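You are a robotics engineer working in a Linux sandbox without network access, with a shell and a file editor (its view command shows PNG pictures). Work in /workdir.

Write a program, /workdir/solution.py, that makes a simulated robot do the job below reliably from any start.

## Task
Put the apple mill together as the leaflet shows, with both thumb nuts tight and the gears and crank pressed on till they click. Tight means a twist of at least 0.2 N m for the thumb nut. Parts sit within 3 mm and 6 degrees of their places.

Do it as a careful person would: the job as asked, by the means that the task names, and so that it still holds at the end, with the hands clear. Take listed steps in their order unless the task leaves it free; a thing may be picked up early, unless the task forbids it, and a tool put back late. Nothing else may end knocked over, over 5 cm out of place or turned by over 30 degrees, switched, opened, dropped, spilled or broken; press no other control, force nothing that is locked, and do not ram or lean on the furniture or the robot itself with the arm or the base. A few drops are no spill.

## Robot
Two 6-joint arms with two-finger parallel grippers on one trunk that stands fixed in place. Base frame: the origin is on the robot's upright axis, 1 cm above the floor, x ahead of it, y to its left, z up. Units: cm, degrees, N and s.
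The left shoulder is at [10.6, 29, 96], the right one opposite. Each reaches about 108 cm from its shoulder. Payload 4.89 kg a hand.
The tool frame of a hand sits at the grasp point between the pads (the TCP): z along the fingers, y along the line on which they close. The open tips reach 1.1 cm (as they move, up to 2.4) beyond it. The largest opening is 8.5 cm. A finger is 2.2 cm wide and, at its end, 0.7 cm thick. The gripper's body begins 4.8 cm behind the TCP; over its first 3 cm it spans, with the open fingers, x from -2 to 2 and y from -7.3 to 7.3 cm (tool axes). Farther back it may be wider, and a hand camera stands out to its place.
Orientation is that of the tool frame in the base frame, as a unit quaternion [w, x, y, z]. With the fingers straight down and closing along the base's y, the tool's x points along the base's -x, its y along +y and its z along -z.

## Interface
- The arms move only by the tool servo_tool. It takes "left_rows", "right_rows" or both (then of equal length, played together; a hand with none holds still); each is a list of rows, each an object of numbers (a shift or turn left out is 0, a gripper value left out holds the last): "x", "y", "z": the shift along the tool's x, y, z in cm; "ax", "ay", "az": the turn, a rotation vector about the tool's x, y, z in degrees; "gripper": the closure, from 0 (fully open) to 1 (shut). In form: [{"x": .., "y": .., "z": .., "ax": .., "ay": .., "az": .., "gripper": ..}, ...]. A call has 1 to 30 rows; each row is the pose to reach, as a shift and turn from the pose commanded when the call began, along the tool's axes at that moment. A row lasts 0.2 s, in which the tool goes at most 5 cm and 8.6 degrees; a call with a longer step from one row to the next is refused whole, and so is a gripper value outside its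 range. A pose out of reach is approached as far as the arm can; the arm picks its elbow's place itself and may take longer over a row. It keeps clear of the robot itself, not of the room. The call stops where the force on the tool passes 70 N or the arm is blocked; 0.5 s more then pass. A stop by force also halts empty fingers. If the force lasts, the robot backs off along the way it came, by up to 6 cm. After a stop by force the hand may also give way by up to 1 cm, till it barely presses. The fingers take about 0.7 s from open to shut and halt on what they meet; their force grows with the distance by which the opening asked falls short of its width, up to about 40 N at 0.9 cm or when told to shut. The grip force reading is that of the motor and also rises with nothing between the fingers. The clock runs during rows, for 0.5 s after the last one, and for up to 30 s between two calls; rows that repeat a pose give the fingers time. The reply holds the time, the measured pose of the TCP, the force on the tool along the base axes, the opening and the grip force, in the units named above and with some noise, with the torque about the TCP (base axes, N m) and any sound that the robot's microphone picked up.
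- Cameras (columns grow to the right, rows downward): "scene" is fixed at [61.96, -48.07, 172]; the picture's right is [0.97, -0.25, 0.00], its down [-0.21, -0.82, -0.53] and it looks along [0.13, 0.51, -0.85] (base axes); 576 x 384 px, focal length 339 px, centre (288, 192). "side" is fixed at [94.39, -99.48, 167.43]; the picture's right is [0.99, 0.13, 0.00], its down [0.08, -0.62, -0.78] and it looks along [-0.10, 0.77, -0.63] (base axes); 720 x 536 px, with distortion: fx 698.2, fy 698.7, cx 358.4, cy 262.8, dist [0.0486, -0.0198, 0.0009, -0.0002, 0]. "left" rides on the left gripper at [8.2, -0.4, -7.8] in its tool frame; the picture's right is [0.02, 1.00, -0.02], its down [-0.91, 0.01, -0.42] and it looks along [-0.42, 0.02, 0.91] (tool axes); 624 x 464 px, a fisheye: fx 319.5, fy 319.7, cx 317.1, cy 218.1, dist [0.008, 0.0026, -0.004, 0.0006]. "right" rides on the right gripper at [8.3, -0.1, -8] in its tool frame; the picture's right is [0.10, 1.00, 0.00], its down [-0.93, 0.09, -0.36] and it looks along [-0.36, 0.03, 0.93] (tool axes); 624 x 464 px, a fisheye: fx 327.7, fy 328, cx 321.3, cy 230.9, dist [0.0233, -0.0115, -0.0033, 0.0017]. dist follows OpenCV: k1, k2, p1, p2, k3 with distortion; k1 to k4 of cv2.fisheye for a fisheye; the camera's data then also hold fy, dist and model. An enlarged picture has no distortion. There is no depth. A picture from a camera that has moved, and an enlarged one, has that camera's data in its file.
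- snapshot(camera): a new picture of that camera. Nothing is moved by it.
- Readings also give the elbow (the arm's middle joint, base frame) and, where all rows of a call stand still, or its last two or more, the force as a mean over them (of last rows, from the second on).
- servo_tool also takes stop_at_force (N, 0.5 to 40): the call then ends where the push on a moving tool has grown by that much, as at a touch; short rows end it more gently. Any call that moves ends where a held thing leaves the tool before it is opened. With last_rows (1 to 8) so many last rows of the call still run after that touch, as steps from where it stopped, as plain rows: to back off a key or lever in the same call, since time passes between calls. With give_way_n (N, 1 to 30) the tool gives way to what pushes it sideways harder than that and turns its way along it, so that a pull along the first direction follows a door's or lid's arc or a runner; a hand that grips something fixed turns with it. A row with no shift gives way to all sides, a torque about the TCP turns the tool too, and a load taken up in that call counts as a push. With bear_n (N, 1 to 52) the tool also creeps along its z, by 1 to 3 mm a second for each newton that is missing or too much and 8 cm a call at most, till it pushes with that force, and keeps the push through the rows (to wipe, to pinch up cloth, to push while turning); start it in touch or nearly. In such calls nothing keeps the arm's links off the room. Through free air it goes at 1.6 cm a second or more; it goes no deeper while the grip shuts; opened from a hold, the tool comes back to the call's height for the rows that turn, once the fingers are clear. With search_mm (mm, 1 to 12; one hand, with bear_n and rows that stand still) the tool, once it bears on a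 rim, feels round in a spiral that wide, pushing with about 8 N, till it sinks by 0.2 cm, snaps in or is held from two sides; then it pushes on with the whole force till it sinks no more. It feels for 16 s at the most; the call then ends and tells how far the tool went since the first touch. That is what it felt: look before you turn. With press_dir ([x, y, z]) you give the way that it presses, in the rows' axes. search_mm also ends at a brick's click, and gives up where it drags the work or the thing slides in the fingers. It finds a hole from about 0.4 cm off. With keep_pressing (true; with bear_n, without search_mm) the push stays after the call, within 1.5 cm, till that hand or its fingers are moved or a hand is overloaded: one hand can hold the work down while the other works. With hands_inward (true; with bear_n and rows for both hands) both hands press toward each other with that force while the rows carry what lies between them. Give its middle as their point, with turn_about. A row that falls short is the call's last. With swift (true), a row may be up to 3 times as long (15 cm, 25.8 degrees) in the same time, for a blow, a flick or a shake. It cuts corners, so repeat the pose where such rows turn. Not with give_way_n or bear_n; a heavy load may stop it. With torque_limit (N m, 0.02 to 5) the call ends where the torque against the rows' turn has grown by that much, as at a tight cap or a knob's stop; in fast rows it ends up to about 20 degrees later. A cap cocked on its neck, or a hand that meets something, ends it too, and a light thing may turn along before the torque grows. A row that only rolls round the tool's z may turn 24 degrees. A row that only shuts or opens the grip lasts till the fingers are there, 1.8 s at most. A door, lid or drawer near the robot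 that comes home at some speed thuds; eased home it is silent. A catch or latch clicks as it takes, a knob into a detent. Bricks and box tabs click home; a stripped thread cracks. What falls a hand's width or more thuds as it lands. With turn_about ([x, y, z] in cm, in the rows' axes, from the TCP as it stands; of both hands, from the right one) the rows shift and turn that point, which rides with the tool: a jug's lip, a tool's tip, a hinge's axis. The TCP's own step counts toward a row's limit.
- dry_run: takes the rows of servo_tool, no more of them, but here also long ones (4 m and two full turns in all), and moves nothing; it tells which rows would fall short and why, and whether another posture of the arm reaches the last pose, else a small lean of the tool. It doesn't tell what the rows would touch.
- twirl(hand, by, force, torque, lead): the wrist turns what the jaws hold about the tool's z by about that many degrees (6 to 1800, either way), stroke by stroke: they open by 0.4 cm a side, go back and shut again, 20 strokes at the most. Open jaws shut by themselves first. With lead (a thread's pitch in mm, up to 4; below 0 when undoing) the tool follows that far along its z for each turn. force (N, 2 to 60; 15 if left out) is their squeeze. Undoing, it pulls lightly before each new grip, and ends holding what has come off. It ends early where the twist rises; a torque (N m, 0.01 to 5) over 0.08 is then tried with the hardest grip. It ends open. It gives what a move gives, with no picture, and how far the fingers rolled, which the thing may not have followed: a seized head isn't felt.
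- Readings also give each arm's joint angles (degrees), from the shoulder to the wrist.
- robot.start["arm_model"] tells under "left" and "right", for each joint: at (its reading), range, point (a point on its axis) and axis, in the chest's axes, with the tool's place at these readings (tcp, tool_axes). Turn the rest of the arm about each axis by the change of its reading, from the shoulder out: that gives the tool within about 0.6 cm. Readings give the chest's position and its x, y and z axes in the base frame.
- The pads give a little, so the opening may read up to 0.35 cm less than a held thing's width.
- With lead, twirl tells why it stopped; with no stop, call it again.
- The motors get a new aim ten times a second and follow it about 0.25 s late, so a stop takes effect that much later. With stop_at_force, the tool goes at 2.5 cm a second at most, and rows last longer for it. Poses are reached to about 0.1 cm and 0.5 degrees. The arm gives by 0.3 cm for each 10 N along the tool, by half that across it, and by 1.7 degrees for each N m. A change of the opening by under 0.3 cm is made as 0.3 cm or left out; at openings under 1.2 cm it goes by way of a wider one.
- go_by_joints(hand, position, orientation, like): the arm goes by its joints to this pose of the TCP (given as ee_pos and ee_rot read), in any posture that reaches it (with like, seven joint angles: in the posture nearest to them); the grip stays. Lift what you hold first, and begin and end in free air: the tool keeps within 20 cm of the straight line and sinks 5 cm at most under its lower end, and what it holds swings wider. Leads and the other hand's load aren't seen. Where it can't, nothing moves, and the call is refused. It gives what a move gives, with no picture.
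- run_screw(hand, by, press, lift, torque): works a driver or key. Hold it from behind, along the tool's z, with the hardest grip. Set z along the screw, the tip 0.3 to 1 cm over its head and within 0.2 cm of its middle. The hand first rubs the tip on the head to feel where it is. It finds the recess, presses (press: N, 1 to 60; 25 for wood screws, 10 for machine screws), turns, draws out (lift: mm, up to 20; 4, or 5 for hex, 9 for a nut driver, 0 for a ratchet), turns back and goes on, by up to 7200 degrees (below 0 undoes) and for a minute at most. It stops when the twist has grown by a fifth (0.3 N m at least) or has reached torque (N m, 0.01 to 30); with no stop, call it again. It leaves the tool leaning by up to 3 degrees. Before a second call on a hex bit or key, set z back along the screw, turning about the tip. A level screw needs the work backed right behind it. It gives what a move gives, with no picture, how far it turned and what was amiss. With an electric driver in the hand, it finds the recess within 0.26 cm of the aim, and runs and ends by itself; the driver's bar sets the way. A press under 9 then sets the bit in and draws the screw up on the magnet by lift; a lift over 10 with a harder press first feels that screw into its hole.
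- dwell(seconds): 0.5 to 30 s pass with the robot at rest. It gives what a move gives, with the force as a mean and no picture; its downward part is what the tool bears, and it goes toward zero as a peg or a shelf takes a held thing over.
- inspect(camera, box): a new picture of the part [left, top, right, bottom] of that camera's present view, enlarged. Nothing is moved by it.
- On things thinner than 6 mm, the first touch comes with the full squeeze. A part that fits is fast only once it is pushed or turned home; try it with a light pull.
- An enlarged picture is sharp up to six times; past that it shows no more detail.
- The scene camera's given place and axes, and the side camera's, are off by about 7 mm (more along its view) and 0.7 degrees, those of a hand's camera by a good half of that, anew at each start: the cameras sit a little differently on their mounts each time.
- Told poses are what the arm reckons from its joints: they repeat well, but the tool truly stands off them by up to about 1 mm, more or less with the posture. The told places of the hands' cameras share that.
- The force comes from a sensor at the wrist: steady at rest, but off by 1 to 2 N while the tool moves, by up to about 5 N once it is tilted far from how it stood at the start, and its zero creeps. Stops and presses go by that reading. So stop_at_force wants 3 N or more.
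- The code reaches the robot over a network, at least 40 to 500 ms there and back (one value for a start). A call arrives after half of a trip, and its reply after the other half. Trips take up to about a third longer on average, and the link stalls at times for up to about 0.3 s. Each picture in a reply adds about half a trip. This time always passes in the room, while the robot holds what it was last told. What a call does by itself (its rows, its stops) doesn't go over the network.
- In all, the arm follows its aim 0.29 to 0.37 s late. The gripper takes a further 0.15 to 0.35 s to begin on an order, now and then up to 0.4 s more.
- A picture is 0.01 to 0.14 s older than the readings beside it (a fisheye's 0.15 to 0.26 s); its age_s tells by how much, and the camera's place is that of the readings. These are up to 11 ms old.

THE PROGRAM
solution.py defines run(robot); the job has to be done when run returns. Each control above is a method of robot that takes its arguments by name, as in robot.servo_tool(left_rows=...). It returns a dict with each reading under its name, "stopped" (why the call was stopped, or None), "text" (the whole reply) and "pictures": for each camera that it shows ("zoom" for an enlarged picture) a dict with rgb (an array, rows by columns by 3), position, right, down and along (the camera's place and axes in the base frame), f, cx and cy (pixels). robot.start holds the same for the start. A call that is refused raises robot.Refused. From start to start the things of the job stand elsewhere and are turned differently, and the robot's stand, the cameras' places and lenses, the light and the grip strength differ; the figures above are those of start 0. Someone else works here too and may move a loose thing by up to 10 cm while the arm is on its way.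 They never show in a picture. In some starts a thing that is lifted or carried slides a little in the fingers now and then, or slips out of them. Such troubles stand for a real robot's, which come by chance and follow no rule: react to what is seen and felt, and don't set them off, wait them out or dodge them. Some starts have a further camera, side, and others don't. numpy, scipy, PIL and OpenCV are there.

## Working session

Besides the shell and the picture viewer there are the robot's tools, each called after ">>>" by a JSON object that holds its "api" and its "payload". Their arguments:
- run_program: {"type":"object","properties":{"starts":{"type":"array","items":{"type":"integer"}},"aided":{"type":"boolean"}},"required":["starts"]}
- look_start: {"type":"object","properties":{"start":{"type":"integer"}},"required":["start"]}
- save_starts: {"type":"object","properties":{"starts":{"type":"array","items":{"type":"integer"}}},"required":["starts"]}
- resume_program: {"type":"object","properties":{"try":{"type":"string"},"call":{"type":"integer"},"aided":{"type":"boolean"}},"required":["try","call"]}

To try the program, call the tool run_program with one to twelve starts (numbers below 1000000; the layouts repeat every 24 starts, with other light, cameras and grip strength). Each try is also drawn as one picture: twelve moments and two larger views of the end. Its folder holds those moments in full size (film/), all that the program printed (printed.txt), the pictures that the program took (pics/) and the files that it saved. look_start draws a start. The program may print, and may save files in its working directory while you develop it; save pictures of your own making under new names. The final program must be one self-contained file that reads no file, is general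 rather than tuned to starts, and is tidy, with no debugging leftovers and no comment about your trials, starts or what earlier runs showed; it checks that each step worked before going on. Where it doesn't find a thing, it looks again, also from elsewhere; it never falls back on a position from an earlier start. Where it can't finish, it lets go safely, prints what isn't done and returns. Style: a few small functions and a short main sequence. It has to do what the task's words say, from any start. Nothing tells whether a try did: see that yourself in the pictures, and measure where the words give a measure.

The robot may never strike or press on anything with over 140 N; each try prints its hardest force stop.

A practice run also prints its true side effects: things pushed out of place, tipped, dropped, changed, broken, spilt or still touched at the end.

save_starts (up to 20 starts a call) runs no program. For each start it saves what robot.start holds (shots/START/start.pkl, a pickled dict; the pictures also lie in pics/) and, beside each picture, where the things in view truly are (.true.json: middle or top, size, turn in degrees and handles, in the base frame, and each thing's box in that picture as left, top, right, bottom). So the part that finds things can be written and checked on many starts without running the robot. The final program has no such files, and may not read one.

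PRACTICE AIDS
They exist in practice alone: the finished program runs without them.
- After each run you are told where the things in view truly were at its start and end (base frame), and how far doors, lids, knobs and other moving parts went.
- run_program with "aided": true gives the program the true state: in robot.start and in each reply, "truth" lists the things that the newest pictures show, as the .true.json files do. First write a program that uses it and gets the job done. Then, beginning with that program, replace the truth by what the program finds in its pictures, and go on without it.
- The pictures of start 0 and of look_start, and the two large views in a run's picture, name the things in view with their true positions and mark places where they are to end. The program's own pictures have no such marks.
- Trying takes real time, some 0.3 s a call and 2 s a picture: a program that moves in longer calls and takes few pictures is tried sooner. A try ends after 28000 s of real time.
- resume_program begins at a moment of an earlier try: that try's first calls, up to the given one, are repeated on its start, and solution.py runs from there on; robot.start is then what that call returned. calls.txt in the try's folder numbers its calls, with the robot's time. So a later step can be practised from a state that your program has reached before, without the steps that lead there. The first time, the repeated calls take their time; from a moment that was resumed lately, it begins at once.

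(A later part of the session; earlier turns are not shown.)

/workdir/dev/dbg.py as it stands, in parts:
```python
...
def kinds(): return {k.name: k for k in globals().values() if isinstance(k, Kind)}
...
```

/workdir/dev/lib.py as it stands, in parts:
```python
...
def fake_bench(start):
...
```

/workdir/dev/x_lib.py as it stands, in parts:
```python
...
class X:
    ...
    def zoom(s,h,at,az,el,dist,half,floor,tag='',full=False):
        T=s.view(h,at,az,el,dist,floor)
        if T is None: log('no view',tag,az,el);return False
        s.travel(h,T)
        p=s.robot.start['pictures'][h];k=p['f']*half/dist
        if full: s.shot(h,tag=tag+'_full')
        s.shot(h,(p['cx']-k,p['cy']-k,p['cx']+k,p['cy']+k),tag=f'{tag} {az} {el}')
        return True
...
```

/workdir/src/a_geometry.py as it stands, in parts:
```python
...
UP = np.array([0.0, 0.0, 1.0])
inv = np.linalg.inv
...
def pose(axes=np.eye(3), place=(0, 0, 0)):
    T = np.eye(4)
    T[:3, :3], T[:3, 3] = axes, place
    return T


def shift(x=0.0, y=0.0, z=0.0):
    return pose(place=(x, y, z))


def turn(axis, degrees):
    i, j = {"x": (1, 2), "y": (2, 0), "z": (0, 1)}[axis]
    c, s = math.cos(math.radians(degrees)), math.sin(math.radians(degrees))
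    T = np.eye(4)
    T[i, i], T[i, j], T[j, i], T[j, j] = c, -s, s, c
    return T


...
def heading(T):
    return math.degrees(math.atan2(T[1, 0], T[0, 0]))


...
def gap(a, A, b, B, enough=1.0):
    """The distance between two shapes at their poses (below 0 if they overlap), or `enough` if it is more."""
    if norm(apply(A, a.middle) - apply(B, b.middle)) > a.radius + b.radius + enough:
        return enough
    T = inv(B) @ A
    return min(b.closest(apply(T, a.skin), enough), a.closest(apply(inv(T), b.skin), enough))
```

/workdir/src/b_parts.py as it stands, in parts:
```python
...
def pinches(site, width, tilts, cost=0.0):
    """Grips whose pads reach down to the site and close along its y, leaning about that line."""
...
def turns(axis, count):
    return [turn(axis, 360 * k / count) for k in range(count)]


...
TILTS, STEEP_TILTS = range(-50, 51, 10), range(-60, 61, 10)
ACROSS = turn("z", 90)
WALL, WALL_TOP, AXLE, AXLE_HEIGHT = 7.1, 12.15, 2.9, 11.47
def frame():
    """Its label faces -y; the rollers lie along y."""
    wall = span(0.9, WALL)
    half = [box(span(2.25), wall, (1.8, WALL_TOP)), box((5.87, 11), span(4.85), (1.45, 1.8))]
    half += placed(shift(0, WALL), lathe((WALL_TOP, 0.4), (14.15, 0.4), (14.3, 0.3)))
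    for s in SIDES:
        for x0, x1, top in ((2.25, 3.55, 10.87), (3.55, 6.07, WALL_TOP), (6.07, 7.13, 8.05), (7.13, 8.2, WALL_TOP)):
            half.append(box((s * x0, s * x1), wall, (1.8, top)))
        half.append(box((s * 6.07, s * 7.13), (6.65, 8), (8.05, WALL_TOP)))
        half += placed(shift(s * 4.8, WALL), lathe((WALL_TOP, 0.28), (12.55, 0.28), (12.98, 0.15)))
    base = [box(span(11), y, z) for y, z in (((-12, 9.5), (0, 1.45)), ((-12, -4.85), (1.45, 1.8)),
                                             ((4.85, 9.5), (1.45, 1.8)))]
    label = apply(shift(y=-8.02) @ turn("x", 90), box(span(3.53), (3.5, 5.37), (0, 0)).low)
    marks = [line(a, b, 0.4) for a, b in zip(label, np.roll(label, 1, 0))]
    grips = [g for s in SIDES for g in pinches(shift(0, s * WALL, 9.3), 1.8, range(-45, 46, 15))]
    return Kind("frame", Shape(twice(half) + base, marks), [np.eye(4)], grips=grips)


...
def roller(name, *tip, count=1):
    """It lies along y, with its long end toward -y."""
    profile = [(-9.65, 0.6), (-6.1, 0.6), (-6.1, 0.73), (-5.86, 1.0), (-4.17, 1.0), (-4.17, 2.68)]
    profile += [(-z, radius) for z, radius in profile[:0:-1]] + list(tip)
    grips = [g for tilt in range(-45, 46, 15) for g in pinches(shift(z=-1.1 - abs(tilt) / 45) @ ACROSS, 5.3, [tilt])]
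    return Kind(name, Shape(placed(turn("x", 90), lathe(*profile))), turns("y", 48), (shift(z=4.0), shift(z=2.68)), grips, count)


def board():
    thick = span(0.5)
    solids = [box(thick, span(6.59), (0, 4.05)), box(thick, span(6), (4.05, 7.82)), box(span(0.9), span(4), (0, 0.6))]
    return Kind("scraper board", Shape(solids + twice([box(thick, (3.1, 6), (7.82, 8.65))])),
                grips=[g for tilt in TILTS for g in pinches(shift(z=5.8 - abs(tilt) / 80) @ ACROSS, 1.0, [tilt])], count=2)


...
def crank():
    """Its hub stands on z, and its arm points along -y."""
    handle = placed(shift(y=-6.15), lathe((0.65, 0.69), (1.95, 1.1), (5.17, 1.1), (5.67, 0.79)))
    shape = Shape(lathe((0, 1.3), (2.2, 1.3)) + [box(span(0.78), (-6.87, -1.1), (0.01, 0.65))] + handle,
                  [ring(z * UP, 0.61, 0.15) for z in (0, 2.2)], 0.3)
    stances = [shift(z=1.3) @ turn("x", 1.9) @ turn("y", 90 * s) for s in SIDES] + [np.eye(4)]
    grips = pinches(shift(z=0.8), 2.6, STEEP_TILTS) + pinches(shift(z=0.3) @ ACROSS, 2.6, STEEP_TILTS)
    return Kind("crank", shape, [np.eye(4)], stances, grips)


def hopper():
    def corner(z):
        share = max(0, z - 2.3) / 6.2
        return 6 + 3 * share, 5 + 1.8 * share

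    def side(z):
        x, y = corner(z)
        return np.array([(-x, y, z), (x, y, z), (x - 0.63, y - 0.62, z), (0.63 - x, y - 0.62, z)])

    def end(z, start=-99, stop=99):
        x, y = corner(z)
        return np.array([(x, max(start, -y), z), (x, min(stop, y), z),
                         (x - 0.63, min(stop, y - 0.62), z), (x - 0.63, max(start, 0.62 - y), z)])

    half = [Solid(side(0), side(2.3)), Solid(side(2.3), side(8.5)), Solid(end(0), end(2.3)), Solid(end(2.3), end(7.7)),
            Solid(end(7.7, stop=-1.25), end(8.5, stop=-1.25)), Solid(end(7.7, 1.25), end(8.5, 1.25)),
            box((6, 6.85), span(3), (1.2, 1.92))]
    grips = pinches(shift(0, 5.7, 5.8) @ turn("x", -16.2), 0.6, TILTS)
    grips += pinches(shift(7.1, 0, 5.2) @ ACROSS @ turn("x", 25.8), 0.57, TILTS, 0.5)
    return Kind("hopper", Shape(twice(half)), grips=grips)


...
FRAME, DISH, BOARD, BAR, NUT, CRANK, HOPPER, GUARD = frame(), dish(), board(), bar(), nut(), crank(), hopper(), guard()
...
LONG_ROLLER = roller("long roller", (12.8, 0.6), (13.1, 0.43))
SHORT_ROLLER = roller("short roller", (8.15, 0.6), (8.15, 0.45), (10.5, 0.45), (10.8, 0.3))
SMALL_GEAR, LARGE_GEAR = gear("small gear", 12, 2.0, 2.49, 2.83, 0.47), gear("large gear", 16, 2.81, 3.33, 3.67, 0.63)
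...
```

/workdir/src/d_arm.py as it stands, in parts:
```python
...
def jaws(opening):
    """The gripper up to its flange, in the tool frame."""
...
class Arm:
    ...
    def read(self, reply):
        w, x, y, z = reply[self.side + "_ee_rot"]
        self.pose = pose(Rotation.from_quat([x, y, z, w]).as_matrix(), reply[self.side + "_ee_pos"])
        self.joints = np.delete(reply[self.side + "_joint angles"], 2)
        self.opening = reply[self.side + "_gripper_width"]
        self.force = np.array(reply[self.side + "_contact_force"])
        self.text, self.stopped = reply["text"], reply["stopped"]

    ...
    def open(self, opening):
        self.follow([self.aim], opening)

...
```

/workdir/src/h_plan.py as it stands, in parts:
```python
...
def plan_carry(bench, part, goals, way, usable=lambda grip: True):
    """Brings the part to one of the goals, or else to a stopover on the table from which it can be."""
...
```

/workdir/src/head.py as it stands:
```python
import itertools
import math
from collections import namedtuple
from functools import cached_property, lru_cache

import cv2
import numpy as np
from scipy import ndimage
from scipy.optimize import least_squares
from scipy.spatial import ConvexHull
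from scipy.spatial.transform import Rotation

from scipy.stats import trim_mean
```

```bash
cd /workdir && cat dev/dbg.py dev/lib.py dev/run_survey.py && cat /tmp/t7.py; ls runs shots; cat dev/x_lib.py | head -60
```

```text
import time, pickle
np.set_printoptions(suppress=True, linewidth=200, precision=2)
LOG = open('log.txt', 'w')
T0 = time.time()
SHOTS = []
CALLS = [0]
def log(*a): print(f'{time.time() - T0:5.0f}', *a, file=LOG, flush=True)
def trace(arm, tool, aim, arguments):
    CALLS[0] += 1
    rows = arguments.get(arm.side + '_rows', [])
    err = numbers(inv(aim) @ arm.pose) if aim is not None else ''
    extra = {k: v for k, v in arguments.items() if not k.endswith('_rows')}
    log(f'  #{CALLS[0]}', arm.side[0], tool if tool != 'servo_tool' else '', len(rows), extra or '', 'at', arm.pose[:3, 3], 'err', err, 'F', arm.force, 'w', arm.opening, arm.stopped or '')
    for l in arm.text.split('\n'):
        if l.strip() and not l.startswith(('left_', 'right_', 'clock', 'chest')) and 'joints allow' not in l: log('       >', l)
def keep(arm, picture, reply):
    CALLS[0] += 1
    SHOTS.append(dict(side=arm.side, pic=dict(picture, rgb=cv2.imencode('.png', np.asarray(picture['rgb']))[1]), pose=arm.pose, opening=arm.opening, correction=arm.correction, mount=arm.mount, truth=reply.get('truth'), call=CALLS[0]))
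    log(f'  #{CALLS[0]}', arm.side[0], 'shot', len(SHOTS) - 1)
def dump(): pickle.dump(SHOTS, open('shots.pkl', 'wb'))
FITS = []
def drawn(views, thing, found, others): FITS.append(dict(shot=len(SHOTS) - 1, name=thing.kind.name, expected=thing.pose, pose=found.pose, score=found.score))
STATES = {}
def checkpoint(bench, tag):
    STATES[CALLS[0]] = dict(tag=tag, things=[(t.kind.name, t.pose, t.seat, t.grip) for t in bench.things], table=bench.table, area=bench.area,
        arms=[dict(mounts=a.mounts[:], correction=a.correction, aim=a.aim, load=a.load and bench.things.index(a.load)) for a in bench.arms])
    log('checkpoint', CALLS[0], tag)
def dump(): pickle.dump(SHOTS, open('shots.pkl', 'wb')); pickle.dump(dict(states=STATES, fits=FITS), open('states.pkl', 'wb'))
def kinds(): return {k.name: k for k in globals().values() if isinstance(k, Kind)}
def restore(bench, state):
    K = kinds(); bench.things = []
    for name, T, seat, grip in state['things']:
        t = Thing(K[name], T); t.seat, t.grip = seat, grip; bench.things.append(t)
    bench.table, bench.area, bench.frame = state['table'], state['area'], bench.all(FRAME)[0]
    for a, s in zip(bench.arms, state['arms']):
        a.mounts, a.correction, a.load = s['mounts'][:], s['correction'], None if s['load'] is None else bench.things[s['load']]
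        a.mount = motion(trim_mean(a.mounts, 0.25))
import glob,os,pickle,sys,time
_cwd=os.getcwd();os.makedirs('/tmp/w',exist_ok=True);os.chdir('/tmp/w')
for _f in ['/workdir/src/head.py','/workdir/dev/dbg.py']+sorted(glob.glob('/workdir/src/?_*.py')): exec(compile(open(_f).read(),_f,'exec'))
os.chdir(_cwd)
def shots(run):
    f=glob.glob(f'/workdir/runs/{run}/shots.pkl')[0];L=pickle.load(open(f,'rb'))
    for s in L: s['pic']=dict(s['pic'],rgb=cv2.imdecode(s['pic']['rgb'],1))
    return L
def view_of(s,correction=None):
    c=s['correction'] if correction is None else correction
    return View(s['pic'],c,[(jaws(round(s['opening'],1)),inv(s['mount']@c))],s['side'])
def draw(view,items,color=(0,255,0),k=1,im=None):
    if im is None: im=cv2.resize(view.rgb,None,fx=k,fy=k,interpolation=cv2.INTER_CUBIC)
    for i,(sh,T) in enumerate(items):
        e=view.edges(sh,T,[a for j,a in enumerate(items) if j!=i])
        for p,q in zip(view.project(apply(T,e[:,:3]-.06*e[:,3:])),view.project(apply(T,e[:,:3]+.06*e[:,3:]))):
            cv2.line(im,tuple(((p+.5)*k*16-8).astype(int)),tuple(((q+.5)*k*16-8).astype(int)),color,1,cv2.LINE_AA,4)
    return im
def sheet(ims,cols,out='/tmp/m.png',sc=1):
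    h=max(i.shape[0] for i in ims);w=max(i.shape[1] for i in ims);W=np.zeros((h*((len(ims)+cols-1)//cols),w*cols,3),np.uint8)
    for k,i in enumerate(ims): W[h*(k//cols):h*(k//cols)+i.shape[0],w*(k%cols):w*(k%cols)+i.shape[1]]=i
    cv2.imwrite(out,cv2.resize(W,None,fx=sc,fy=sc,interpolation=cv2.INTER_AREA)[...,::-1])
sys.path.insert(0,'/workdir/dev')
from tr import truth
class FakeArm:
    def __init__(s,side):
        s.side=side;s.pose=s.aim=mirrored(side,PARKED);s.joints=posture(side,s.pose);s.opening=8.5;s.load=None
        s.mount=pose(Rotation.from_matrix(np.array([[.0,1,0],[-.91,.0,-.42],[-.42,.0,.91]]).T).as_matrix(),(8.3,-.1,-8));s.housing=housing(s.mount)
def fake_bench(start):
    b=Bench.__new__(Bench);b.arms=[FakeArm(s) for s in HANDS];K=kinds();TR=truth(start);b.things=[]
    b.table=[t['foot_top_z'][0] for t in TR if t['name']=='mill frame'][0]
    for t in TR:
        k=K[t['name']];st=k.stances[0]
        if k is CRANK: st=k.stances[2] if t['foot_top_z'][1]-t['foot_top_z'][0]>4 else k.stances[0]
        T=turn('z',t['yaw'])@st;m=apply(T,k.shape.middle);b.things.append(Thing(k,shift(t['centre'][0]-m[0],t['centre'][1]-m[1],b.table)@T))
    b.frame=b.all(FRAME)[0]
    if not b.all(REST):
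        A,B=b.all(LONG_ROLLER)[0].pose,b.all(SHORT_ROLLER)[0].pose;b.things.append(Thing(REST,shift(*(B-A)[:2,3]/2,-4)@A))
    b.area=ConvexHull(np.vstack([apply(t.pose,t.shape.corners)[:,:2] for t in b.things])).equations
    return b
def run(robot):
    arms=[Arm(robot,s) for s in HANDS]
    S=[(80,-30,-100,-15,25),(78,-72,-90,0,15),(66,-60,10,25,-10),(70,-44,130,10,-10),(80,-46,90,10,30),(74,-6,90,-15,25),(68,-20,-10,-20,-10)]
    P=shift(45,-58,112)@DOWN
    def go(a,T):
        p=sweep(a.side,a.joints,posture(a.side,mirrored(a.side,T)));a.follow(p+p[-1:]*2)
    go(arms[0],P)
    for a in arms[::-1]:
        for x,y,yaw,b,c in S:
            go(a,shift(x,y,109)@turn('z',yaw)@turn('x',b)@turn('y',c)@DOWN);a.look()
        go(a,P)
    dump()
exec(open('/workdir/dev/lib.py').read())
for k in kinds().values():
    if not k.grips: continue
    o=[gap(jaws(round(g.width+PLAY,1)),g.pose,k.shape,np.eye(4)) for g in k.grips];c=[gap(jaws(round(g.width,1)),g.pose,k.shape,np.eye(4)) for g in k.grips]
    print(k.name,len(k.shape.skin),'open',np.array(o[::2]),'shut',np.array(c[::2]).min().round(2))
print(len(jaws(3.0).skin),len(FakeArm('left').housing.skin))
runs:
002_start0
003_start5
004_start0
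005_start0
006_start0
007_start0
008_start0
010_start0
012_start3
013_start1
013_start34
013_start4
013_start7
013_start8

shots:
0
1
10
11
2
24
25
26
27
28
29
3
30
31
32
33
34
35
4
48
49
5
50
51
52
53
54
55
6
7
8
9
import numpy as np, time, pickle, math
from scipy.spatial.transform import Rotation as Rot
LOG=open('log.txt','w')
def log(*a): print(*a,file=LOG,flush=True)
def pose(R=np.eye(3),p=(0,0,0)):
    T=np.eye(4);T[:3,:3]=R;T[:3,3]=p;return T
def rot(ax,deg): return pose(Rot.from_euler(ax,deg,degrees=True).as_matrix())
def shift(x=0,y=0,z=0): return pose(p=(x,y,z))
inv=np.linalg.inv
DOWN=rot('y',180)
MIR=np.diag([1.,-1,1,1])
LIM=np.array([[-170,170],[-95,112],[2,164],[-66,273],[-170,170],[-175,175]])
def fk(h,q):
    T=shift(6,-42,96)@rot('z',q[0])@rot('y',q[1])@shift(z=42.5)@rot('y',q[2])@shift(0,13.35,39.2)@rot('y',-q[3])@shift(10)@rot('x',90-q[4])@rot('z',-q[5])@shift(z=-24.2)@DOWN
    return T if h=='right' else MIR@T@MIR
def ik(h,T,flip=False,margin=2):
    if h=='left':T=MIR@T@MIR
    W=T[:3,3]-24.2*T[:3,2]-(6,-42,96)
    r=np.hypot(W[0],W[1])
    q1=np.degrees(np.arctan2(W[1],W[0])-np.arcsin(13.35/r))
    L=rot('z',-q1)[:3,:3]@T[:3,:3];z=L[:,2]
    q6=np.degrees(np.arccos(np.clip(z[1],-1,1)));th=np.degrees(np.arctan2(-z[0],-z[2]))
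    if flip:q6=-q6;th+=180
    K=(rot('y',th)@rot('x',90-q6))[:3,:3].T@L@DOWN[:3,:3].T
    q7=-np.degrees(np.arctan2(K[1,0],K[0,0]))
    a=np.sqrt(r*r-13.35**2)-10*np.cos(np.radians(th));b=W[2]+10*np.sin(np.radians(th))
    c=(a*a+b*b-42.5**2-39.2**2)/(2*42.5*39.2)
    if abs(c)>1:return None
    q4=np.arccos(c);q2=np.arctan2(a,b)-np.arctan2(39.2*np.sin(q4),42.5+39.2*c)
    q2,q4=np.degrees([q2,q4]);q5=(q2+q4-th+76)%360-76
    q=np.array([q1,q2,q4,q5,q6,q7])
    return q if (q>LIM[:,0]+margin).all() and (q<LIM[:,1]-margin).all() else None
def tcp(r,h):
    w,x,y,z=r[h+'_ee_rot'];return pose(Rot.from_quat([x,y,z,w]).as_matrix(),r[h+'_ee_pos'])
def joints(r,h): return np.delete(r[h+'_joint angles'],2)
def gap(A,B):
    D=inv(A)@B;return np.linalg.norm(D[:3,3]),np.degrees(Rot.from_matrix(D[:3,:3]).magnitude())
class X:
    def __init__(s,robot):
        s.robot=robot;s.r=robot.start
        s.cam={}
        for h in('left','right'):
            if h in s.r.get('pictures',{}): p=s.r['pictures'][h]
            else: p=robot.snapshot(camera=h)['pictures'][h]
            s.cam[h]=inv(s.T(h))@pose(np.array([p['right'],p['down'],p['along']]).T,p['position'])
        s.log=[]
    def T(s,h): return tcp(s.r,h)
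    def play(s,h,Ts,grip=None,hold=0,**kw):
        Ts=list(Ts)+[Ts[-1]]*hold
        base=s.T(h)
        for i in range(0,len(Ts),30):
            rows=[]
            for T in Ts[i:i+30]:
                D=inv(base)@T
                rows.append(dict(zip(('x','y','z','ax','ay','az'),map(float,np.r_[D[:3,3],Rot.from_matrix(D[:3,:3]).as_rotvec(degrees=True)]))))
                if grip is not None: rows[-1]['gripper']=grip
            t=time.time()
            s.r=s.robot.servo_tool(**{h+'_rows':rows},**kw);base=T
            E=inv(T)@s.T(h)
            log('move',h,len(rows),'at',s.T(h)[:3,3].round(2),'err',E[:3,3].round(2),Rot.from_matrix(E[:3,:3]).as_rotvec(degrees=True).round(2),'F',s.r[h+'_contact_force'],'M',s.r[h+'_torque'],'w',s.r[h+'_gripper_width'],s.r[h+'_gripper_force'],s.r['stopped'],round(time.time()-t,1))
```

View /workdir/start0/pics/000_side.png

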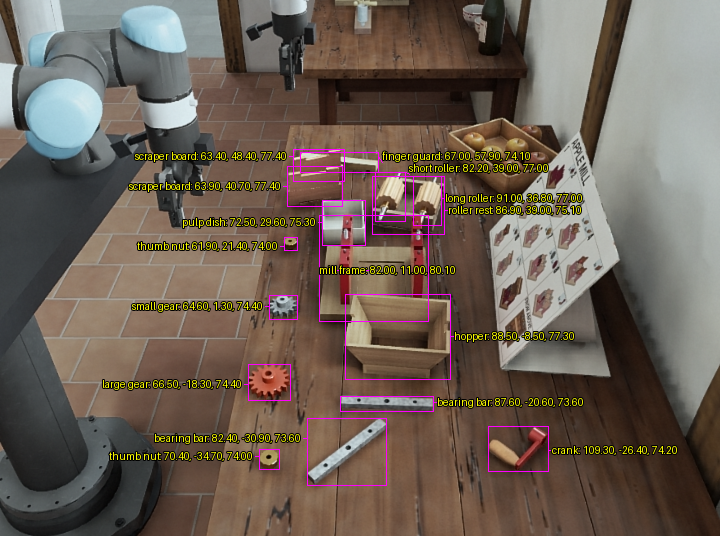

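View /workdir/start0/pics/000_scene.png

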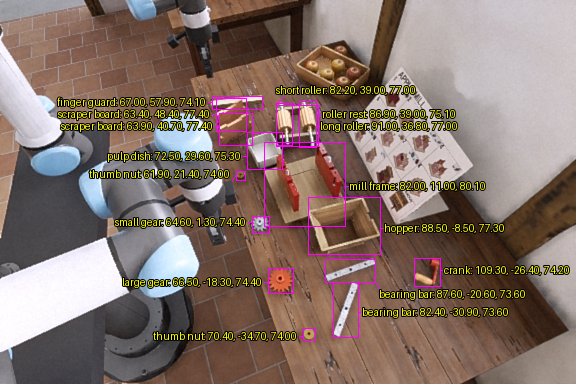

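```bash
cd /workdir && ls pics | head -50; for r in runs/00[2-8]*; do echo $r; ls $r $r/pics | tr '\n' ' ' | cut -c1-600; echo; done; cat dev/tr.py
```

```text
runs/002_start0
runs/002_start0: calls.txt film film.png pics printed.txt solution.py  runs/002_start0/pics: 000_left.json 000_left.png 000_right.json 000_right.png 000_scene.json 000_scene.png 000_side.json 000_side.png 001_zoom.json 001_zoom.png 002_zoom.json 002_zoom.png 003_zoom.json 003_zoom.png 004_zoom.json 004_zoom.png 005_zoom.json 005_zoom.png 006_zoom.json 006_zoom.png 007_zoom.json 007_zoom.png 008_zoom.json 008_zoom.png 

runs/003_start5
runs/003_start5: calls.txt film film.png pics printed.txt solution.py  runs/003_start5/pics: 000_left.json 000_left.png 000_right.json 000_right.png 000_scene.json 000_scene.png 000_side.json 000_side.png 001_zoom.json 001_zoom.png 002_zoom.json 002_zoom.png 003_zoom.json 003_zoom.png 004_zoom.json 004_zoom.png 005_zoom.json 005_zoom.png 006_zoom.json 006_zoom.png 007_zoom.json 007_zoom.png 

runs/004_start0
runs/004_start0: calls.txt film film.png log.pkl pics printed.txt solution.py  runs/004_start0/pics: 000_left.json 000_left.png 000_right.json 000_right.png 000_scene.json 000_scene.png 000_side.json 000_side.png 002_right.json 002_right.png 003_zoom.json 003_zoom.png 005_right.json 005_right.png 006_zoom.json 006_zoom.png 

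runs/005_start0
runs/005_start0: calls.txt film film.png log.pkl log.txt pics printed.txt solution.py  runs/005_start0/pics: 000_left.json 000_left.png 000_right.json 000_right.png 000_scene.json 000_scene.png 000_side.json 000_side.png 002_left.json 002_left.png 003_zoom.json 003_zoom.png 007_left.json 007_left.png 009_zoom.json 009_zoom.png 014_left.json 014_left.png 015_zoom.json 015_zoom.png 020_left.json 020_left.png 021_zoom.json 021_zoom.png 026_left.json 026_left.png 027_zoom.json 027_zoom.png 031_zoom.json 031_zoom.png 036_zoom.json 036_zoom.png 041_left.json 041_left.png 042_zoom.json 042_zoom.png 0

runs/006_start0
runs/006_start0: calls.txt film film.png log.txt pics printed.txt solution.py  runs/006_start0/pics: 000_left.json 000_left.png 000_right.json 000_right.png 000_scene.json 000_scene.png 000_side.json 000_side.png 004_zoom.json 004_zoom.png 009_zoom.json 009_zoom.png 014_zoom.json 014_zoom.png 019_zoom.json 019_zoom.png 024_zoom.json 024_zoom.png 

runs/007_start0
runs/007_start0: calls.txt film film.png log.pkl log.txt pics printed.txt solution.py  runs/007_start0/pics: 000_left.json 000_left.png 000_right.json 000_right.png 000_scene.json 000_scene.png 000_side.json 000_side.png 004_zoom.json 004_zoom.png 009_zoom.json 009_zoom.png 014_zoom.json 014_zoom.png 019_zoom.json 019_zoom.png 024_zoom.json 024_zoom.png 030_zoom.json 030_zoom.png 034_zoom.json 034_zoom.png 039_zoom.json 039_zoom.png 044_zoom.json 044_zoom.png 051_zoom.json 051_zoom.png 056_zoom.json 056_zoom.png 061_zoom.json 061_zoom.png 066_zoom.json 066_zoom.png 071_right.json 071_right.png

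runs/008_start0
runs/008_start0: calls.txt film film.png log.pkl log.txt pics printed.txt solution.py  runs/008_start0/pics: 000_left.json 000_left.png 000_right.json 000_right.png 000_scene.json 000_scene.png 000_side.json 000_side.png 006_zoom.json 006_zoom.png 008_left.json 008_left.png 013_zoom.json 013_zoom.png 014_left.json 014_left.png 019_zoom.json 019_zoom.png 020_left.json 020_left.png 026_zoom.json 026_zoom.png 027_left.json 027_left.png 033_zoom.json 033_zoom.png 034_left.json 034_left.png 036_right.json 036_right.png 047_zoom.json 047_zoom.png 

import json,glob,pickle
def truth(s):
    T={}
    for f in glob.glob(f'/workdir/shots/{s}/pics/*.true.json'):
        for t in json.load(open(f))['things']: T[(t['name'],tuple(t['centre']))]=t
    return [T[k] for k in sorted(T)]
```

```bash
cd /workdir && python3 - <<'E'
import cv2,glob,numpy as np
fs=sorted(glob.glob('runs/006_start0/pics/*zoom.png'))
ims=[cv2.imread(f) for f in fs];print([i.shape for i in ims])
h=max(i.shape[0] for i in ims);w=max(i.shape[1] for i in ims)
W=np.zeros((h*2,w*3,3),np.uint8)
for k,i in enumerate(ims): W[h*(k//3):h*(k//3)+i.shape[0],w*(k%3):w*(k%3)+i.shape[1]]=i
cv2.imwrite('/tmp/m.png',cv2.resize(W,None,fx=.8,fy=.8,interpolation=cv2.INTER_AREA))
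E
```

```text
[(624, 624, 3), (624, 624, 3), (624, 624, 3), (624, 624, 3), (624, 624, 3)]
```

View /tmp/m.png

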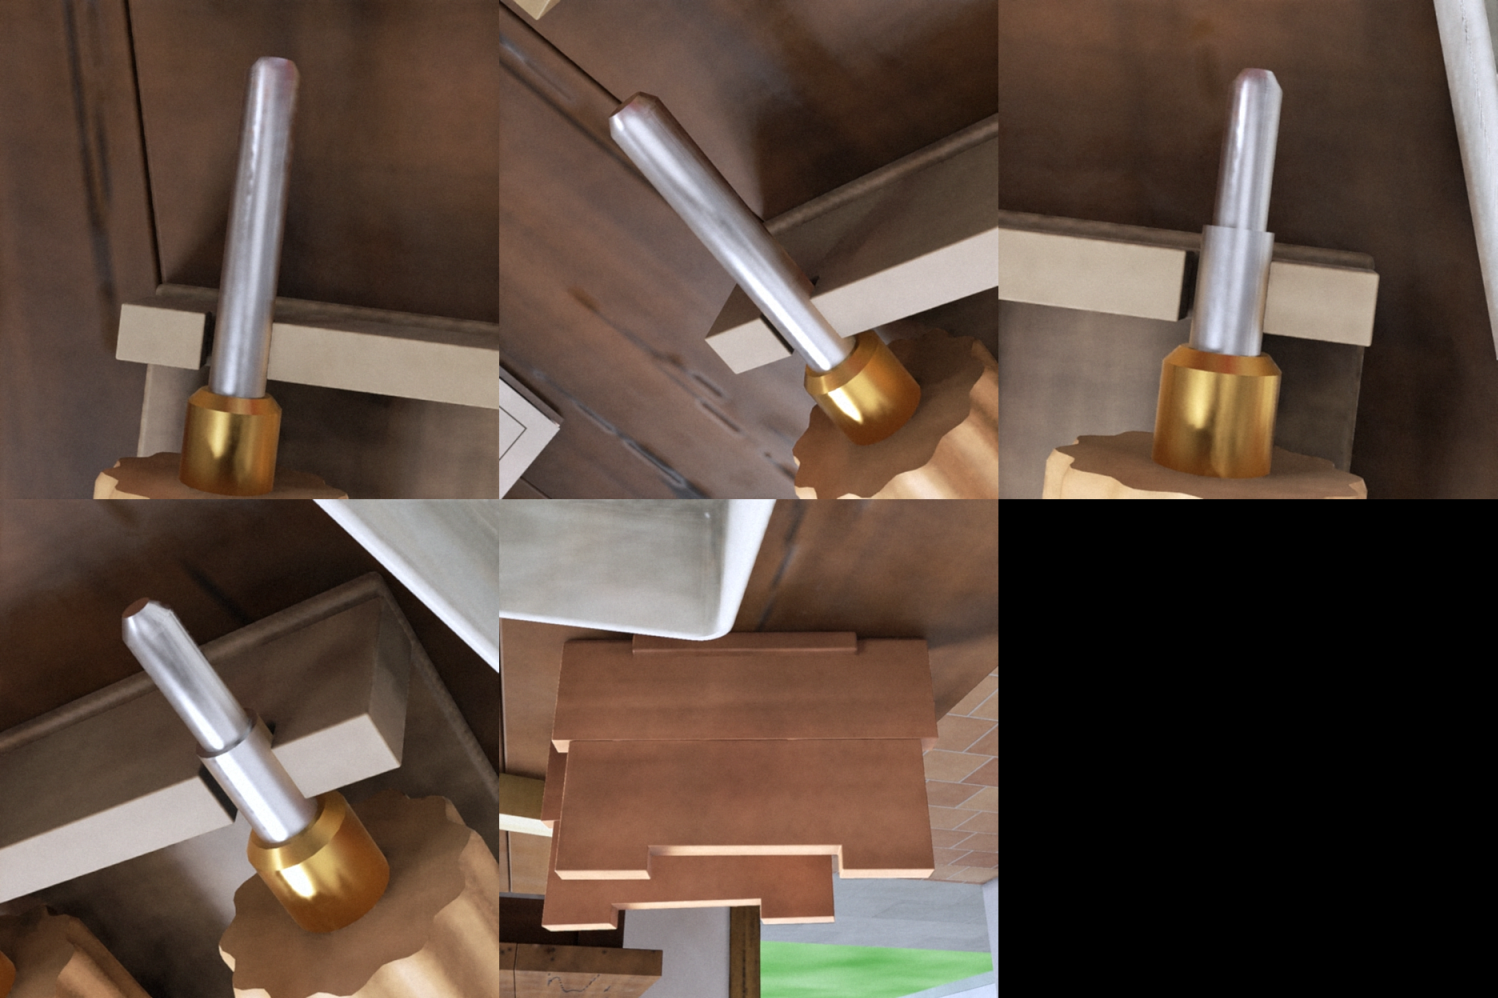

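```bash
cd /workdir && python3 - <<'E'
import cv2,glob,numpy as np
fs=sorted(glob.glob('runs/007_start0/pics/*zoom.png'))[:12]
ims=[cv2.resize(cv2.imread(f),(400,400)) for f in fs];print(fs)
W=np.zeros((400*3,400*4,3),np.uint8)
for k,i in enumerate(ims): W[400*(k//4):400*(k//4)+400,400*(k%4):400*(k%4)+400]=i
cv2.imwrite('/tmp/m.png',W)
E
ls runs/005_start0/pics/*zoom.png runs/008_start0/pics/*zoom.png
```

```text
['runs/007_start0/pics/004_zoom.png', 'runs/007_start0/pics/009_zoom.png', 'runs/007_start0/pics/014_zoom.png', 'runs/007_start0/pics/019_zoom.png', 'runs/007_start0/pics/024_zoom.png', 'runs/007_start0/pics/030_zoom.png', 'runs/007_start0/pics/034_zoom.png', 'runs/007_start0/pics/039_zoom.png', 'runs/007_start0/pics/044_zoom.png', 'runs/007_start0/pics/051_zoom.png', 'runs/007_start0/pics/056_zoom.png', 'runs/007_start0/pics/061_zoom.png']
runs/005_start0/pics/003_zoom.png
runs/005_start0/pics/009_zoom.png
runs/005_start0/pics/015_zoom.png
runs/005_start0/pics/021_zoom.png
runs/005_start0/pics/027_zoom.png
runs/005_start0/pics/031_zoom.png
runs/005_start0/pics/036_zoom.png
runs/005_start0/pics/042_zoom.png
runs/005_start0/pics/046_zoom.png
runs/005_start0/pics/051_zoom.png
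runs/005_start0/pics/057_zoom.png
runs/005_start0/pics/062_zoom.png
runs/005_start0/pics/068_zoom.png
runs/005_start0/pics/073_zoom.png
runs/005_start0/pics/079_zoom.png
runs/005_start0/pics/084_zoom.png
runs/005_start0/pics/090_zoom.png
runs/005_start0/pics/095_zoom.png
runs/005_start0/pics/101_zoom.png
runs/005_start0/pics/106_zoom.png
runs/005_start0/pics/113_zoom.png
runs/005_start0/pics/118_zoom.png
runs/005_start0/pics/123_zoom.png
runs/005_start0/pics/129_zoom.png
runs/005_start0/pics/133_zoom.png
runs/005_start0/pics/138_zoom.png
runs/005_start0/pics/144_zoom.png
runs/005_start0/pics/149_zoom.png
runs/005_start0/pics/154_zoom.png
runs/005_start0/pics/159_zoom.png
runs/005_start0/pics/164_zoom.png
runs/005_start0/pics/168_zoom.png
runs/005_start0/pics/174_zoom.png
runs/005_start0/pics/178_zoom.png
runs/005_start0/pics/183_zoom.png
runs/005_start0/pics/189_zoom.png
runs/005_start0/pics/193_zoom.png
runs/005_start0/pics/198_zoom.png
runs/008_start0/pics/006_zoom.png
runs/008_start0/pics/013_zoom.png
runs/008_start0/pics/019_zoom.png
runs/008_start0/pics/026_zoom.png
runs/008_start0/pics/033_zoom.png
runs/008_start0/pics/047_zoom.png
```

View /workdir/runs/004_start0/pics/003_zoom.png

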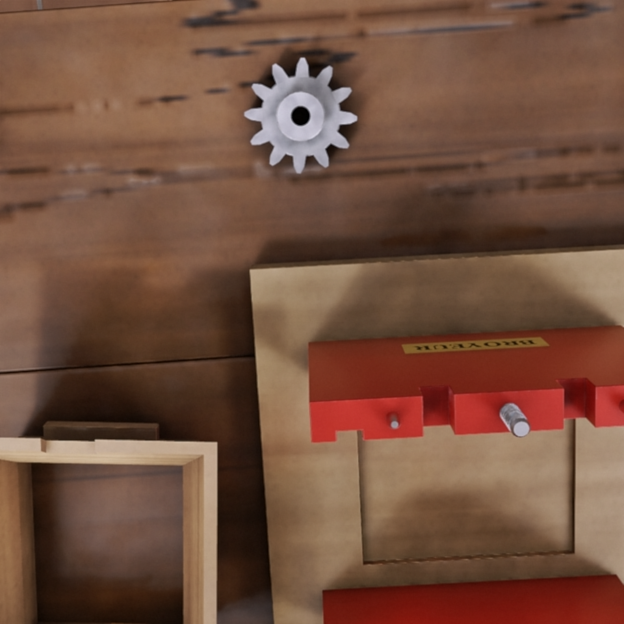

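```bash
cd /workdir && python3 - <<'E'
import cv2,glob,numpy as np
fs=sorted(glob.glob('runs/002_start0/pics/*zoom.png'))+sorted(glob.glob('runs/008_start0/pics/*zoom.png'))+['runs/004_start0/pics/006_zoom.png']
ims=[cv2.resize(cv2.imread(f),(300,300)) for f in fs];print(fs)
W=np.zeros((300*3,300*5,3),np.uint8)
for k,i in enumerate(ims): W[300*(k//5):300*(k//5)+300,300*(k%5):300*(k%5)+300]=i
cv2.imwrite('/tmp/m.png',W)
E
```

```text
['runs/002_start0/pics/001_zoom.png', 'runs/002_start0/pics/002_zoom.png', 'runs/002_start0/pics/003_zoom.png', 'runs/002_start0/pics/004_zoom.png', 'runs/002_start0/pics/005_zoom.png', 'runs/002_start0/pics/006_zoom.png', 'runs/002_start0/pics/007_zoom.png', 'runs/002_start0/pics/008_zoom.png', 'runs/008_start0/pics/006_zoom.png', 'runs/008_start0/pics/013_zoom.png', 'runs/008_start0/pics/019_zoom.png', 'runs/008_start0/pics/026_zoom.png', 'runs/008_start0/pics/033_zoom.png', 'runs/008_start0/pics/047_zoom.png', 'runs/004_start0/pics/006_zoom.png']
```

View /tmp/m.png

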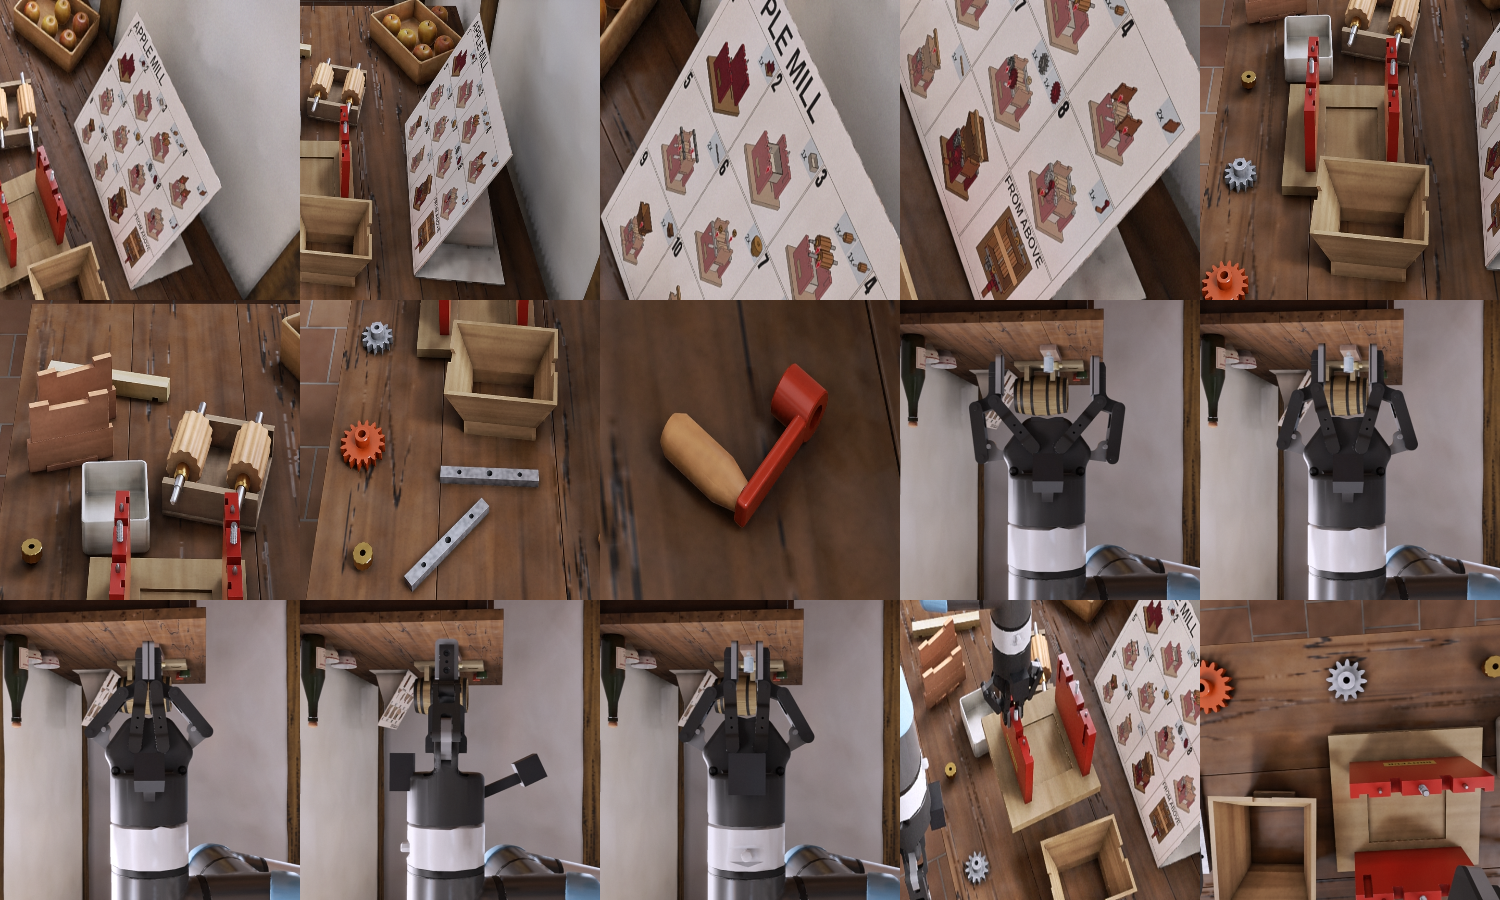

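```bash
cd /workdir && python3 - <<'E'
import re
p='src/b_parts.py';s=open(p).read()
s=s.replace("pinches(shift(z=0.3) @ ACROSS, 2.6, STEEP_TILTS)","pinches(shift(z=0.3) @ ACROSS, 2.6, range(-30, 61, 10))")
open(p,'w').write(s)
E
cat > /tmp/t7.py <<'E'
exec(open('/workdir/dev/lib.py').read())
for k in kinds().values():
    if not k.grips: continue
    o=[gap(jaws(round(g.width+PLAY,1)),g.pose,k.shape,np.eye(4)) for g in k.grips];c=[gap(jaws(round(g.width+.1,1)),g.pose,k.shape,np.eye(4)) for g in k.grips]
    print(k.name,'open',np.array(o[::2]).min().round(2),'shut',np.array(c[::2]))
E
python3 /tmp/t7.py
```

```text
frame open 0.4 shut [-0.09  0.05  0.05  0.05  0.05  0.05 -0.09 -0.09  0.05  0.05  0.05  0.05  0.05 -0.09]
pulp dish open 0.18 shut [0.06 0.06 0.06 0.06 0.06 0.06 0.06 0.06 0.06 0.06 0.06 0.06 0.06 0.06 0.06 0.06 0.06 0.06 0.06 0.06 0.06 0.06 0.06 0.06 0.06 0.06 0.06 0.06 0.06 0.06 0.06 0.06 0.06 0.06 0.06 0.06 0.06 0.06 0.06
 0.06 0.06 0.06 0.06 0.06]
scraper board open 0.14 shut [-0.37 -0.22  0.05  0.05  0.05  0.05  0.05  0.05  0.05 -0.22 -0.37]
bearing bar open 0.8 shut [0.05 0.05 0.05 0.05 0.05 0.05 0.05 0.05 0.05 0.05 0.05]
thumb nut open 0.75 shut [0.03 0.03 0.03 0.03 0.03 0.03 0.03 0.03 0.03 0.03 0.03]
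crank open 0.23 shut [0.05 0.05 0.05 0.05 0.05 0.05 0.05 0.05 0.05 0.05 0.05 0.05 0.05 0.05 0.05 0.05 0.05 0.05 0.05 0.05 0.05 0.05 0.05]
hopper open 0.13 shut [-0.24  0.05  0.05  0.05  0.05  0.05  0.05  0.05  0.05  0.05 -0.24 -0.34 -0.22 -0.08  0.06  0.06  0.06  0.06  0.06 -0.08 -0.22 -0.34]
finger guard open 0.55 shut [0.05 0.05 0.05 0.05 0.05 0.05 0.05 0.05 0.05 0.05 0.05]
roller open 0.47 shut [-0.27  0.02  0.02  0.02  0.02  0.02 -0.27]
long roller open 0.47 shut [-0.27  0.02  0.02  0.02  0.02  0.02 -0.27]
short roller open 0.47 shut [-0.27  0.02  0.02  0.02  0.02  0.02 -0.27]
small gear open 0.17 shut [0.05 0.05 0.05 0.05 0.05 0.05 0.05 0.05 0.05 0.05 0.05 0.05 0.05]
large gear open 0.19 shut [0.05 0.05 0.05 0.05 0.05 0.05 0.05 0.05 0.05 0.05 0.05 0.05 0.05]
```

```bash
cd /workdir && python3 - <<'E'
p='src/b_parts.py';s=open(p).read()
s=s.replace("for tilt in range(-45, 46, 15) for g in pinches(shift(z=-1.1 - abs(tilt) / 45)","for tilt in range(-30, 31, 15) for g in pinches(shift(z=-1.1 - abs(tilt) / 45)")
s=s.replace("pinches(shift(z=5.8 - abs(tilt) / 80) @ ACROSS, 1.0, [tilt])","pinches(shift(z=5.7 + (tilt / 50) ** 2) @ ACROSS, 1.0, [tilt])")
s=s.replace("turn(\"x\", -16.2), 0.6, TILTS)","turn(\"x\", -16.2), 0.6, range(-40, 41, 10))").replace("0.57, TILTS, 0.5)","0.57, range(-20, 21, 10), 0.5)")
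s=s.replace("1.8, range(-45, 46, 15))","1.8, range(-30, 31, 15))")
open(p,'w').write(s)
E
python3 /tmp/t7.py | grep -E "board|hopper|frame|^roller"
cat > /tmp/t8.py <<'E'
exec(open('/workdir/dev/lib.py').read())
log=lambda *a:print('   ',*a)
OUT=np.array([0,-1.,0])
def on_shaft(x,y): return shift(x,y,AXLE_HEIGHT)@turn('x',90)
JOBS=[(DISH,[shift(z=1.45)],13*UP),(LONG_ROLLER,[shift(AXLE,0,AXLE_HEIGHT)],5.5*UP),(SHORT_ROLLER,[shift(-AXLE,0,AXLE_HEIGHT)],5.5*UP),
 (BOARD,[shift(6.6,0,8.05)],7.1*UP),(BOARD,[shift(-6.6,0,8.05)],7.1*UP),(BAR,[shift(0,7.1,12.15)],5.2*UP),(BAR,[shift(0,-7.1,12.15)],5.2*UP),
 (NUT,[shift(0,7.1,13.35)],4*UP),(NUT,[shift(0,-7.1,13.35)],4*UP),(SMALL_GEAR,[on_shaft(-AXLE,-8.15)],6*OUT),(LARGE_GEAR,[on_shaft(AXLE,-8.15)],8*OUT),
 (CRANK,[on_shaft(AXLE,-10.95)@T for T in turns('z',24)],5.5*OUT),(HOPPER,[shift(z=14.67)],5*UP),(GUARD,[shift(z=21.87)],4.5*UP)]
for s in map(int,sys.argv[1:]):
    b=fake_bench(s);F=b.frame.pose;print('start',s,F[:3,3],round(heading(F)))
    for kind,seats,way in JOBS:
        part=[p for p in b.all(kind) if p.seat is None][0];t=time.time()
        try:
            for k in range(3):
                p=plan_carry(b,part,[F@S for S in seats],F[:3,:3]@way,(lambda g:g.pose[2,2]<-.999) if kind is NUT else (lambda g:True))
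                part.pose=p.end
                if p.direct:break
            part.seat=inv(F)@p.end
        except Trouble as e: print('    FAIL',e);part.seat=seats[0];part.pose=F@seats[0]
        print('        t',round(time.time()-t,1))
E
timeout 560 python3 /tmp/t8.py 3 0
```

```text
frame open 0.62 shut [0.05 0.05 0.05 0.05 0.05 0.05 0.05 0.05 0.05 0.05]
scraper board open 0.52 shut [0.05 0.05 0.05 0.05 0.05 0.05 0.05 0.05 0.05 0.05 0.05]
hopper open 0.38 shut [0.05 0.05 0.05 0.05 0.05 0.05 0.05 0.05 0.05 0.06 0.06 0.06 0.06 0.06]
roller open 0.75 shut [0.02 0.02 0.02 0.02 0.02]Traceback (most recent call last):
  File "/tmp/t8.py", line 10, in <module>
    b=fake_bench(s);F=b.frame.pose;print('start',s,F[:3,3],round(heading(F)))
  File "<string>", line 33, in fake_bench
KeyError: 'mill frame'
```

```bash
cd /workdir && sed -i "s/k=K\[t\['name'\]\]/k=K[t['name'].replace('mill ','')]/" dev/lib.py && timeout 560 python3 /tmp/t8.py 3 0
```

```text
start 3 [72.72 25.07 73.1 ] -170
    plan pulp dish left 0.0 direct grip [  5.61  -0.     4.68   0.    -0.   -90.  ] tool z [-0.  0. -1.] [ 0. -0. -1.]
        t 0.5
    plan long roller left 0.1 direct grip [-0.   -0.    0.98  0.   -0.   90.  ] tool z [ 0.05 -0.12 -0.99] [ 0. -0. -1.]
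        t 0.6
    FAIL no way to move the short roller
        t 4.0
    plan scraper board left 1.1 direct grip [-0.   -0.    8.19  0.   -0.   90.  ] tool z [ 0.  0. -1.] [ 0. -0. -1.]
        t 0.2
    plan scraper board left 1.1 direct grip [-0.   -0.    8.19  0.   -0.   90.  ] tool z [ 0.  0. -1.] [ 0. -0. -1.]
        t 0.2
    plan bearing bar left 2.9 direct grip [   0.2     0.      2.85  -15.69    0.   -179.32] tool z [ 0.17  0.03 -0.98] [ 0.17  0.03 -0.98]
        t 0.4
    plan bearing bar left 4.8 direct grip [   0.65    0.      2.92  -46.59    0.   -173.87] tool z [ 0.48  0.15 -0.87] [ 0.49  0.09 -0.87]
        t 0.3
    plan thumb nut left 0.6 direct grip [-0.    0.    3.02  0.   -0.    0.  ] tool z [-0.  0. -1.] [-0. -0. -1.]
        t 0.5
    plan thumb nut left 0.6 direct grip [-0.    0.    3.02  0.   -0.    0.  ] tool z [-0. -0. -1.] [ 0. -0. -1.]
        t 0.4
    plan small gear left 5.5 direct grip [ -1.05   0.     3.97   0.   -50.     0.  ] tool z [ 0.56 -0.52 -0.64] [ 0.11 -0.63 -0.77]
        t 0.2
    plan large gear left 6.0 direct grip [   1.05    0.      3.97  -76.07    0.   -163.14] tool z [ 0.76  0.07 -0.64] [ 0.11 -0.63 -0.77]
        t 0.3
    FAIL no way to move the crank
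        t 0.4
    plan hopper left 0.6 direct grip [  -0.      6.39    8.19   -0.    -25.36 -178.2 ] tool z [ 0.03  0.28 -0.96] [-0.05  0.27 -0.96]
        t 0.1
    plan finger guard left 0.0 direct grip [-0.    0.    2.75  0.   -0.    0.  ] tool z [-0.  0. -1.] [ 0.  0. -1.]
        t 0.0
start 0 [83.24 11.13 73.  ] -84
    plan pulp dish left 0.0 direct grip [  5.61  -0.     4.68   0.    -0.   -90.  ] tool z [-0. -0. -1.] [-0. -0. -1.]
        t 0.4
    plan long roller left 0.0 direct grip [-0.   -0.    0.98  0.   -0.   90.  ] tool z [ 0.  0. -1.] [ 0.  0. -1.]
        t 0.6
    plan short roller left 3.7 direct grip [-0.   -0.    0.98  0.   -0.   90.  ] tool z [ 0.  0. -1.] [ 0.07 -0.7  -0.71]
        t 0.6
    plan scraper board left 1.3 direct grip [  0.     0.2    8.38  -7.85  -7.85 -89.75] tool z [ 0.15  0.08 -0.98] [ 0.17  0.02 -0.98]
        t 0.1
    plan scraper board left 1.5 direct grip [-0.   -0.    8.19  0.   -0.   90.  ] tool z [ 0.  0. -1.] [ 0.  0. -1.]
        t 0.2
    plan bearing bar right 10.5 stopover [ 72. -12.  73.] grip [ -0.2    0.     2.85   0.   -10.     0.  ] tool z [-0.11 -0.13 -0.98] [ 0.08 -0.16 -0.98]
    plan bearing bar left 3.3 direct grip [ -0.43   0.     2.93   0.   -20.     0.  ] tool z [ 0.15 -0.31 -0.94] [ 0.04 -0.34 -0.94]
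        t 1.4
    FAIL no way to move the bearing bar
        t 0.3
    FAIL no way to move the thumb nut
        t 6.9
    plan thumb nut right 7.6 stopover [63.  9. 73.] grip [-0.    0.    3.02  0.   -0.    0.  ] tool z [ 0.  0. -1.] [ 0.  0. -1.]
    plan thumb nut left 0.6 direct grip [-0.    0.    3.02  0.   -0.    0.  ] tool z [ 0.  0. -1.] [ 0. -0. -1.]
        t 1.0
    plan small gear left 5.3 direct grip [ 0.85  0.    4.13  0.   40.    0.  ] tool z [ 0.32  0.56 -0.77] [ 0.76  0.08 -0.64]
        t 0.2
    plan large gear right 5.8 direct grip [  -1.05    0.      3.97   76.07   -0.   -163.14] tool z [-0.55  0.54 -0.64] [ 0.64  0.07 -0.77]
        t 0.7
    FAIL no way to move the crank
        t 0.4
    plan hopper right 0.6 direct grip [  -0.      6.39    8.19   -0.    -25.36 -178.2 ] tool z [-0.    0.28 -0.96] [ 0.28  0.03 -0.96]
        t 0.1
    plan finger guard left 0.2 direct grip [ 0.2  0.   2.9  0.  10.   0. ] tool z [-0.17  0.02 -0.98] [ 0.02 -0.17 -0.98]
        t 0.0
```

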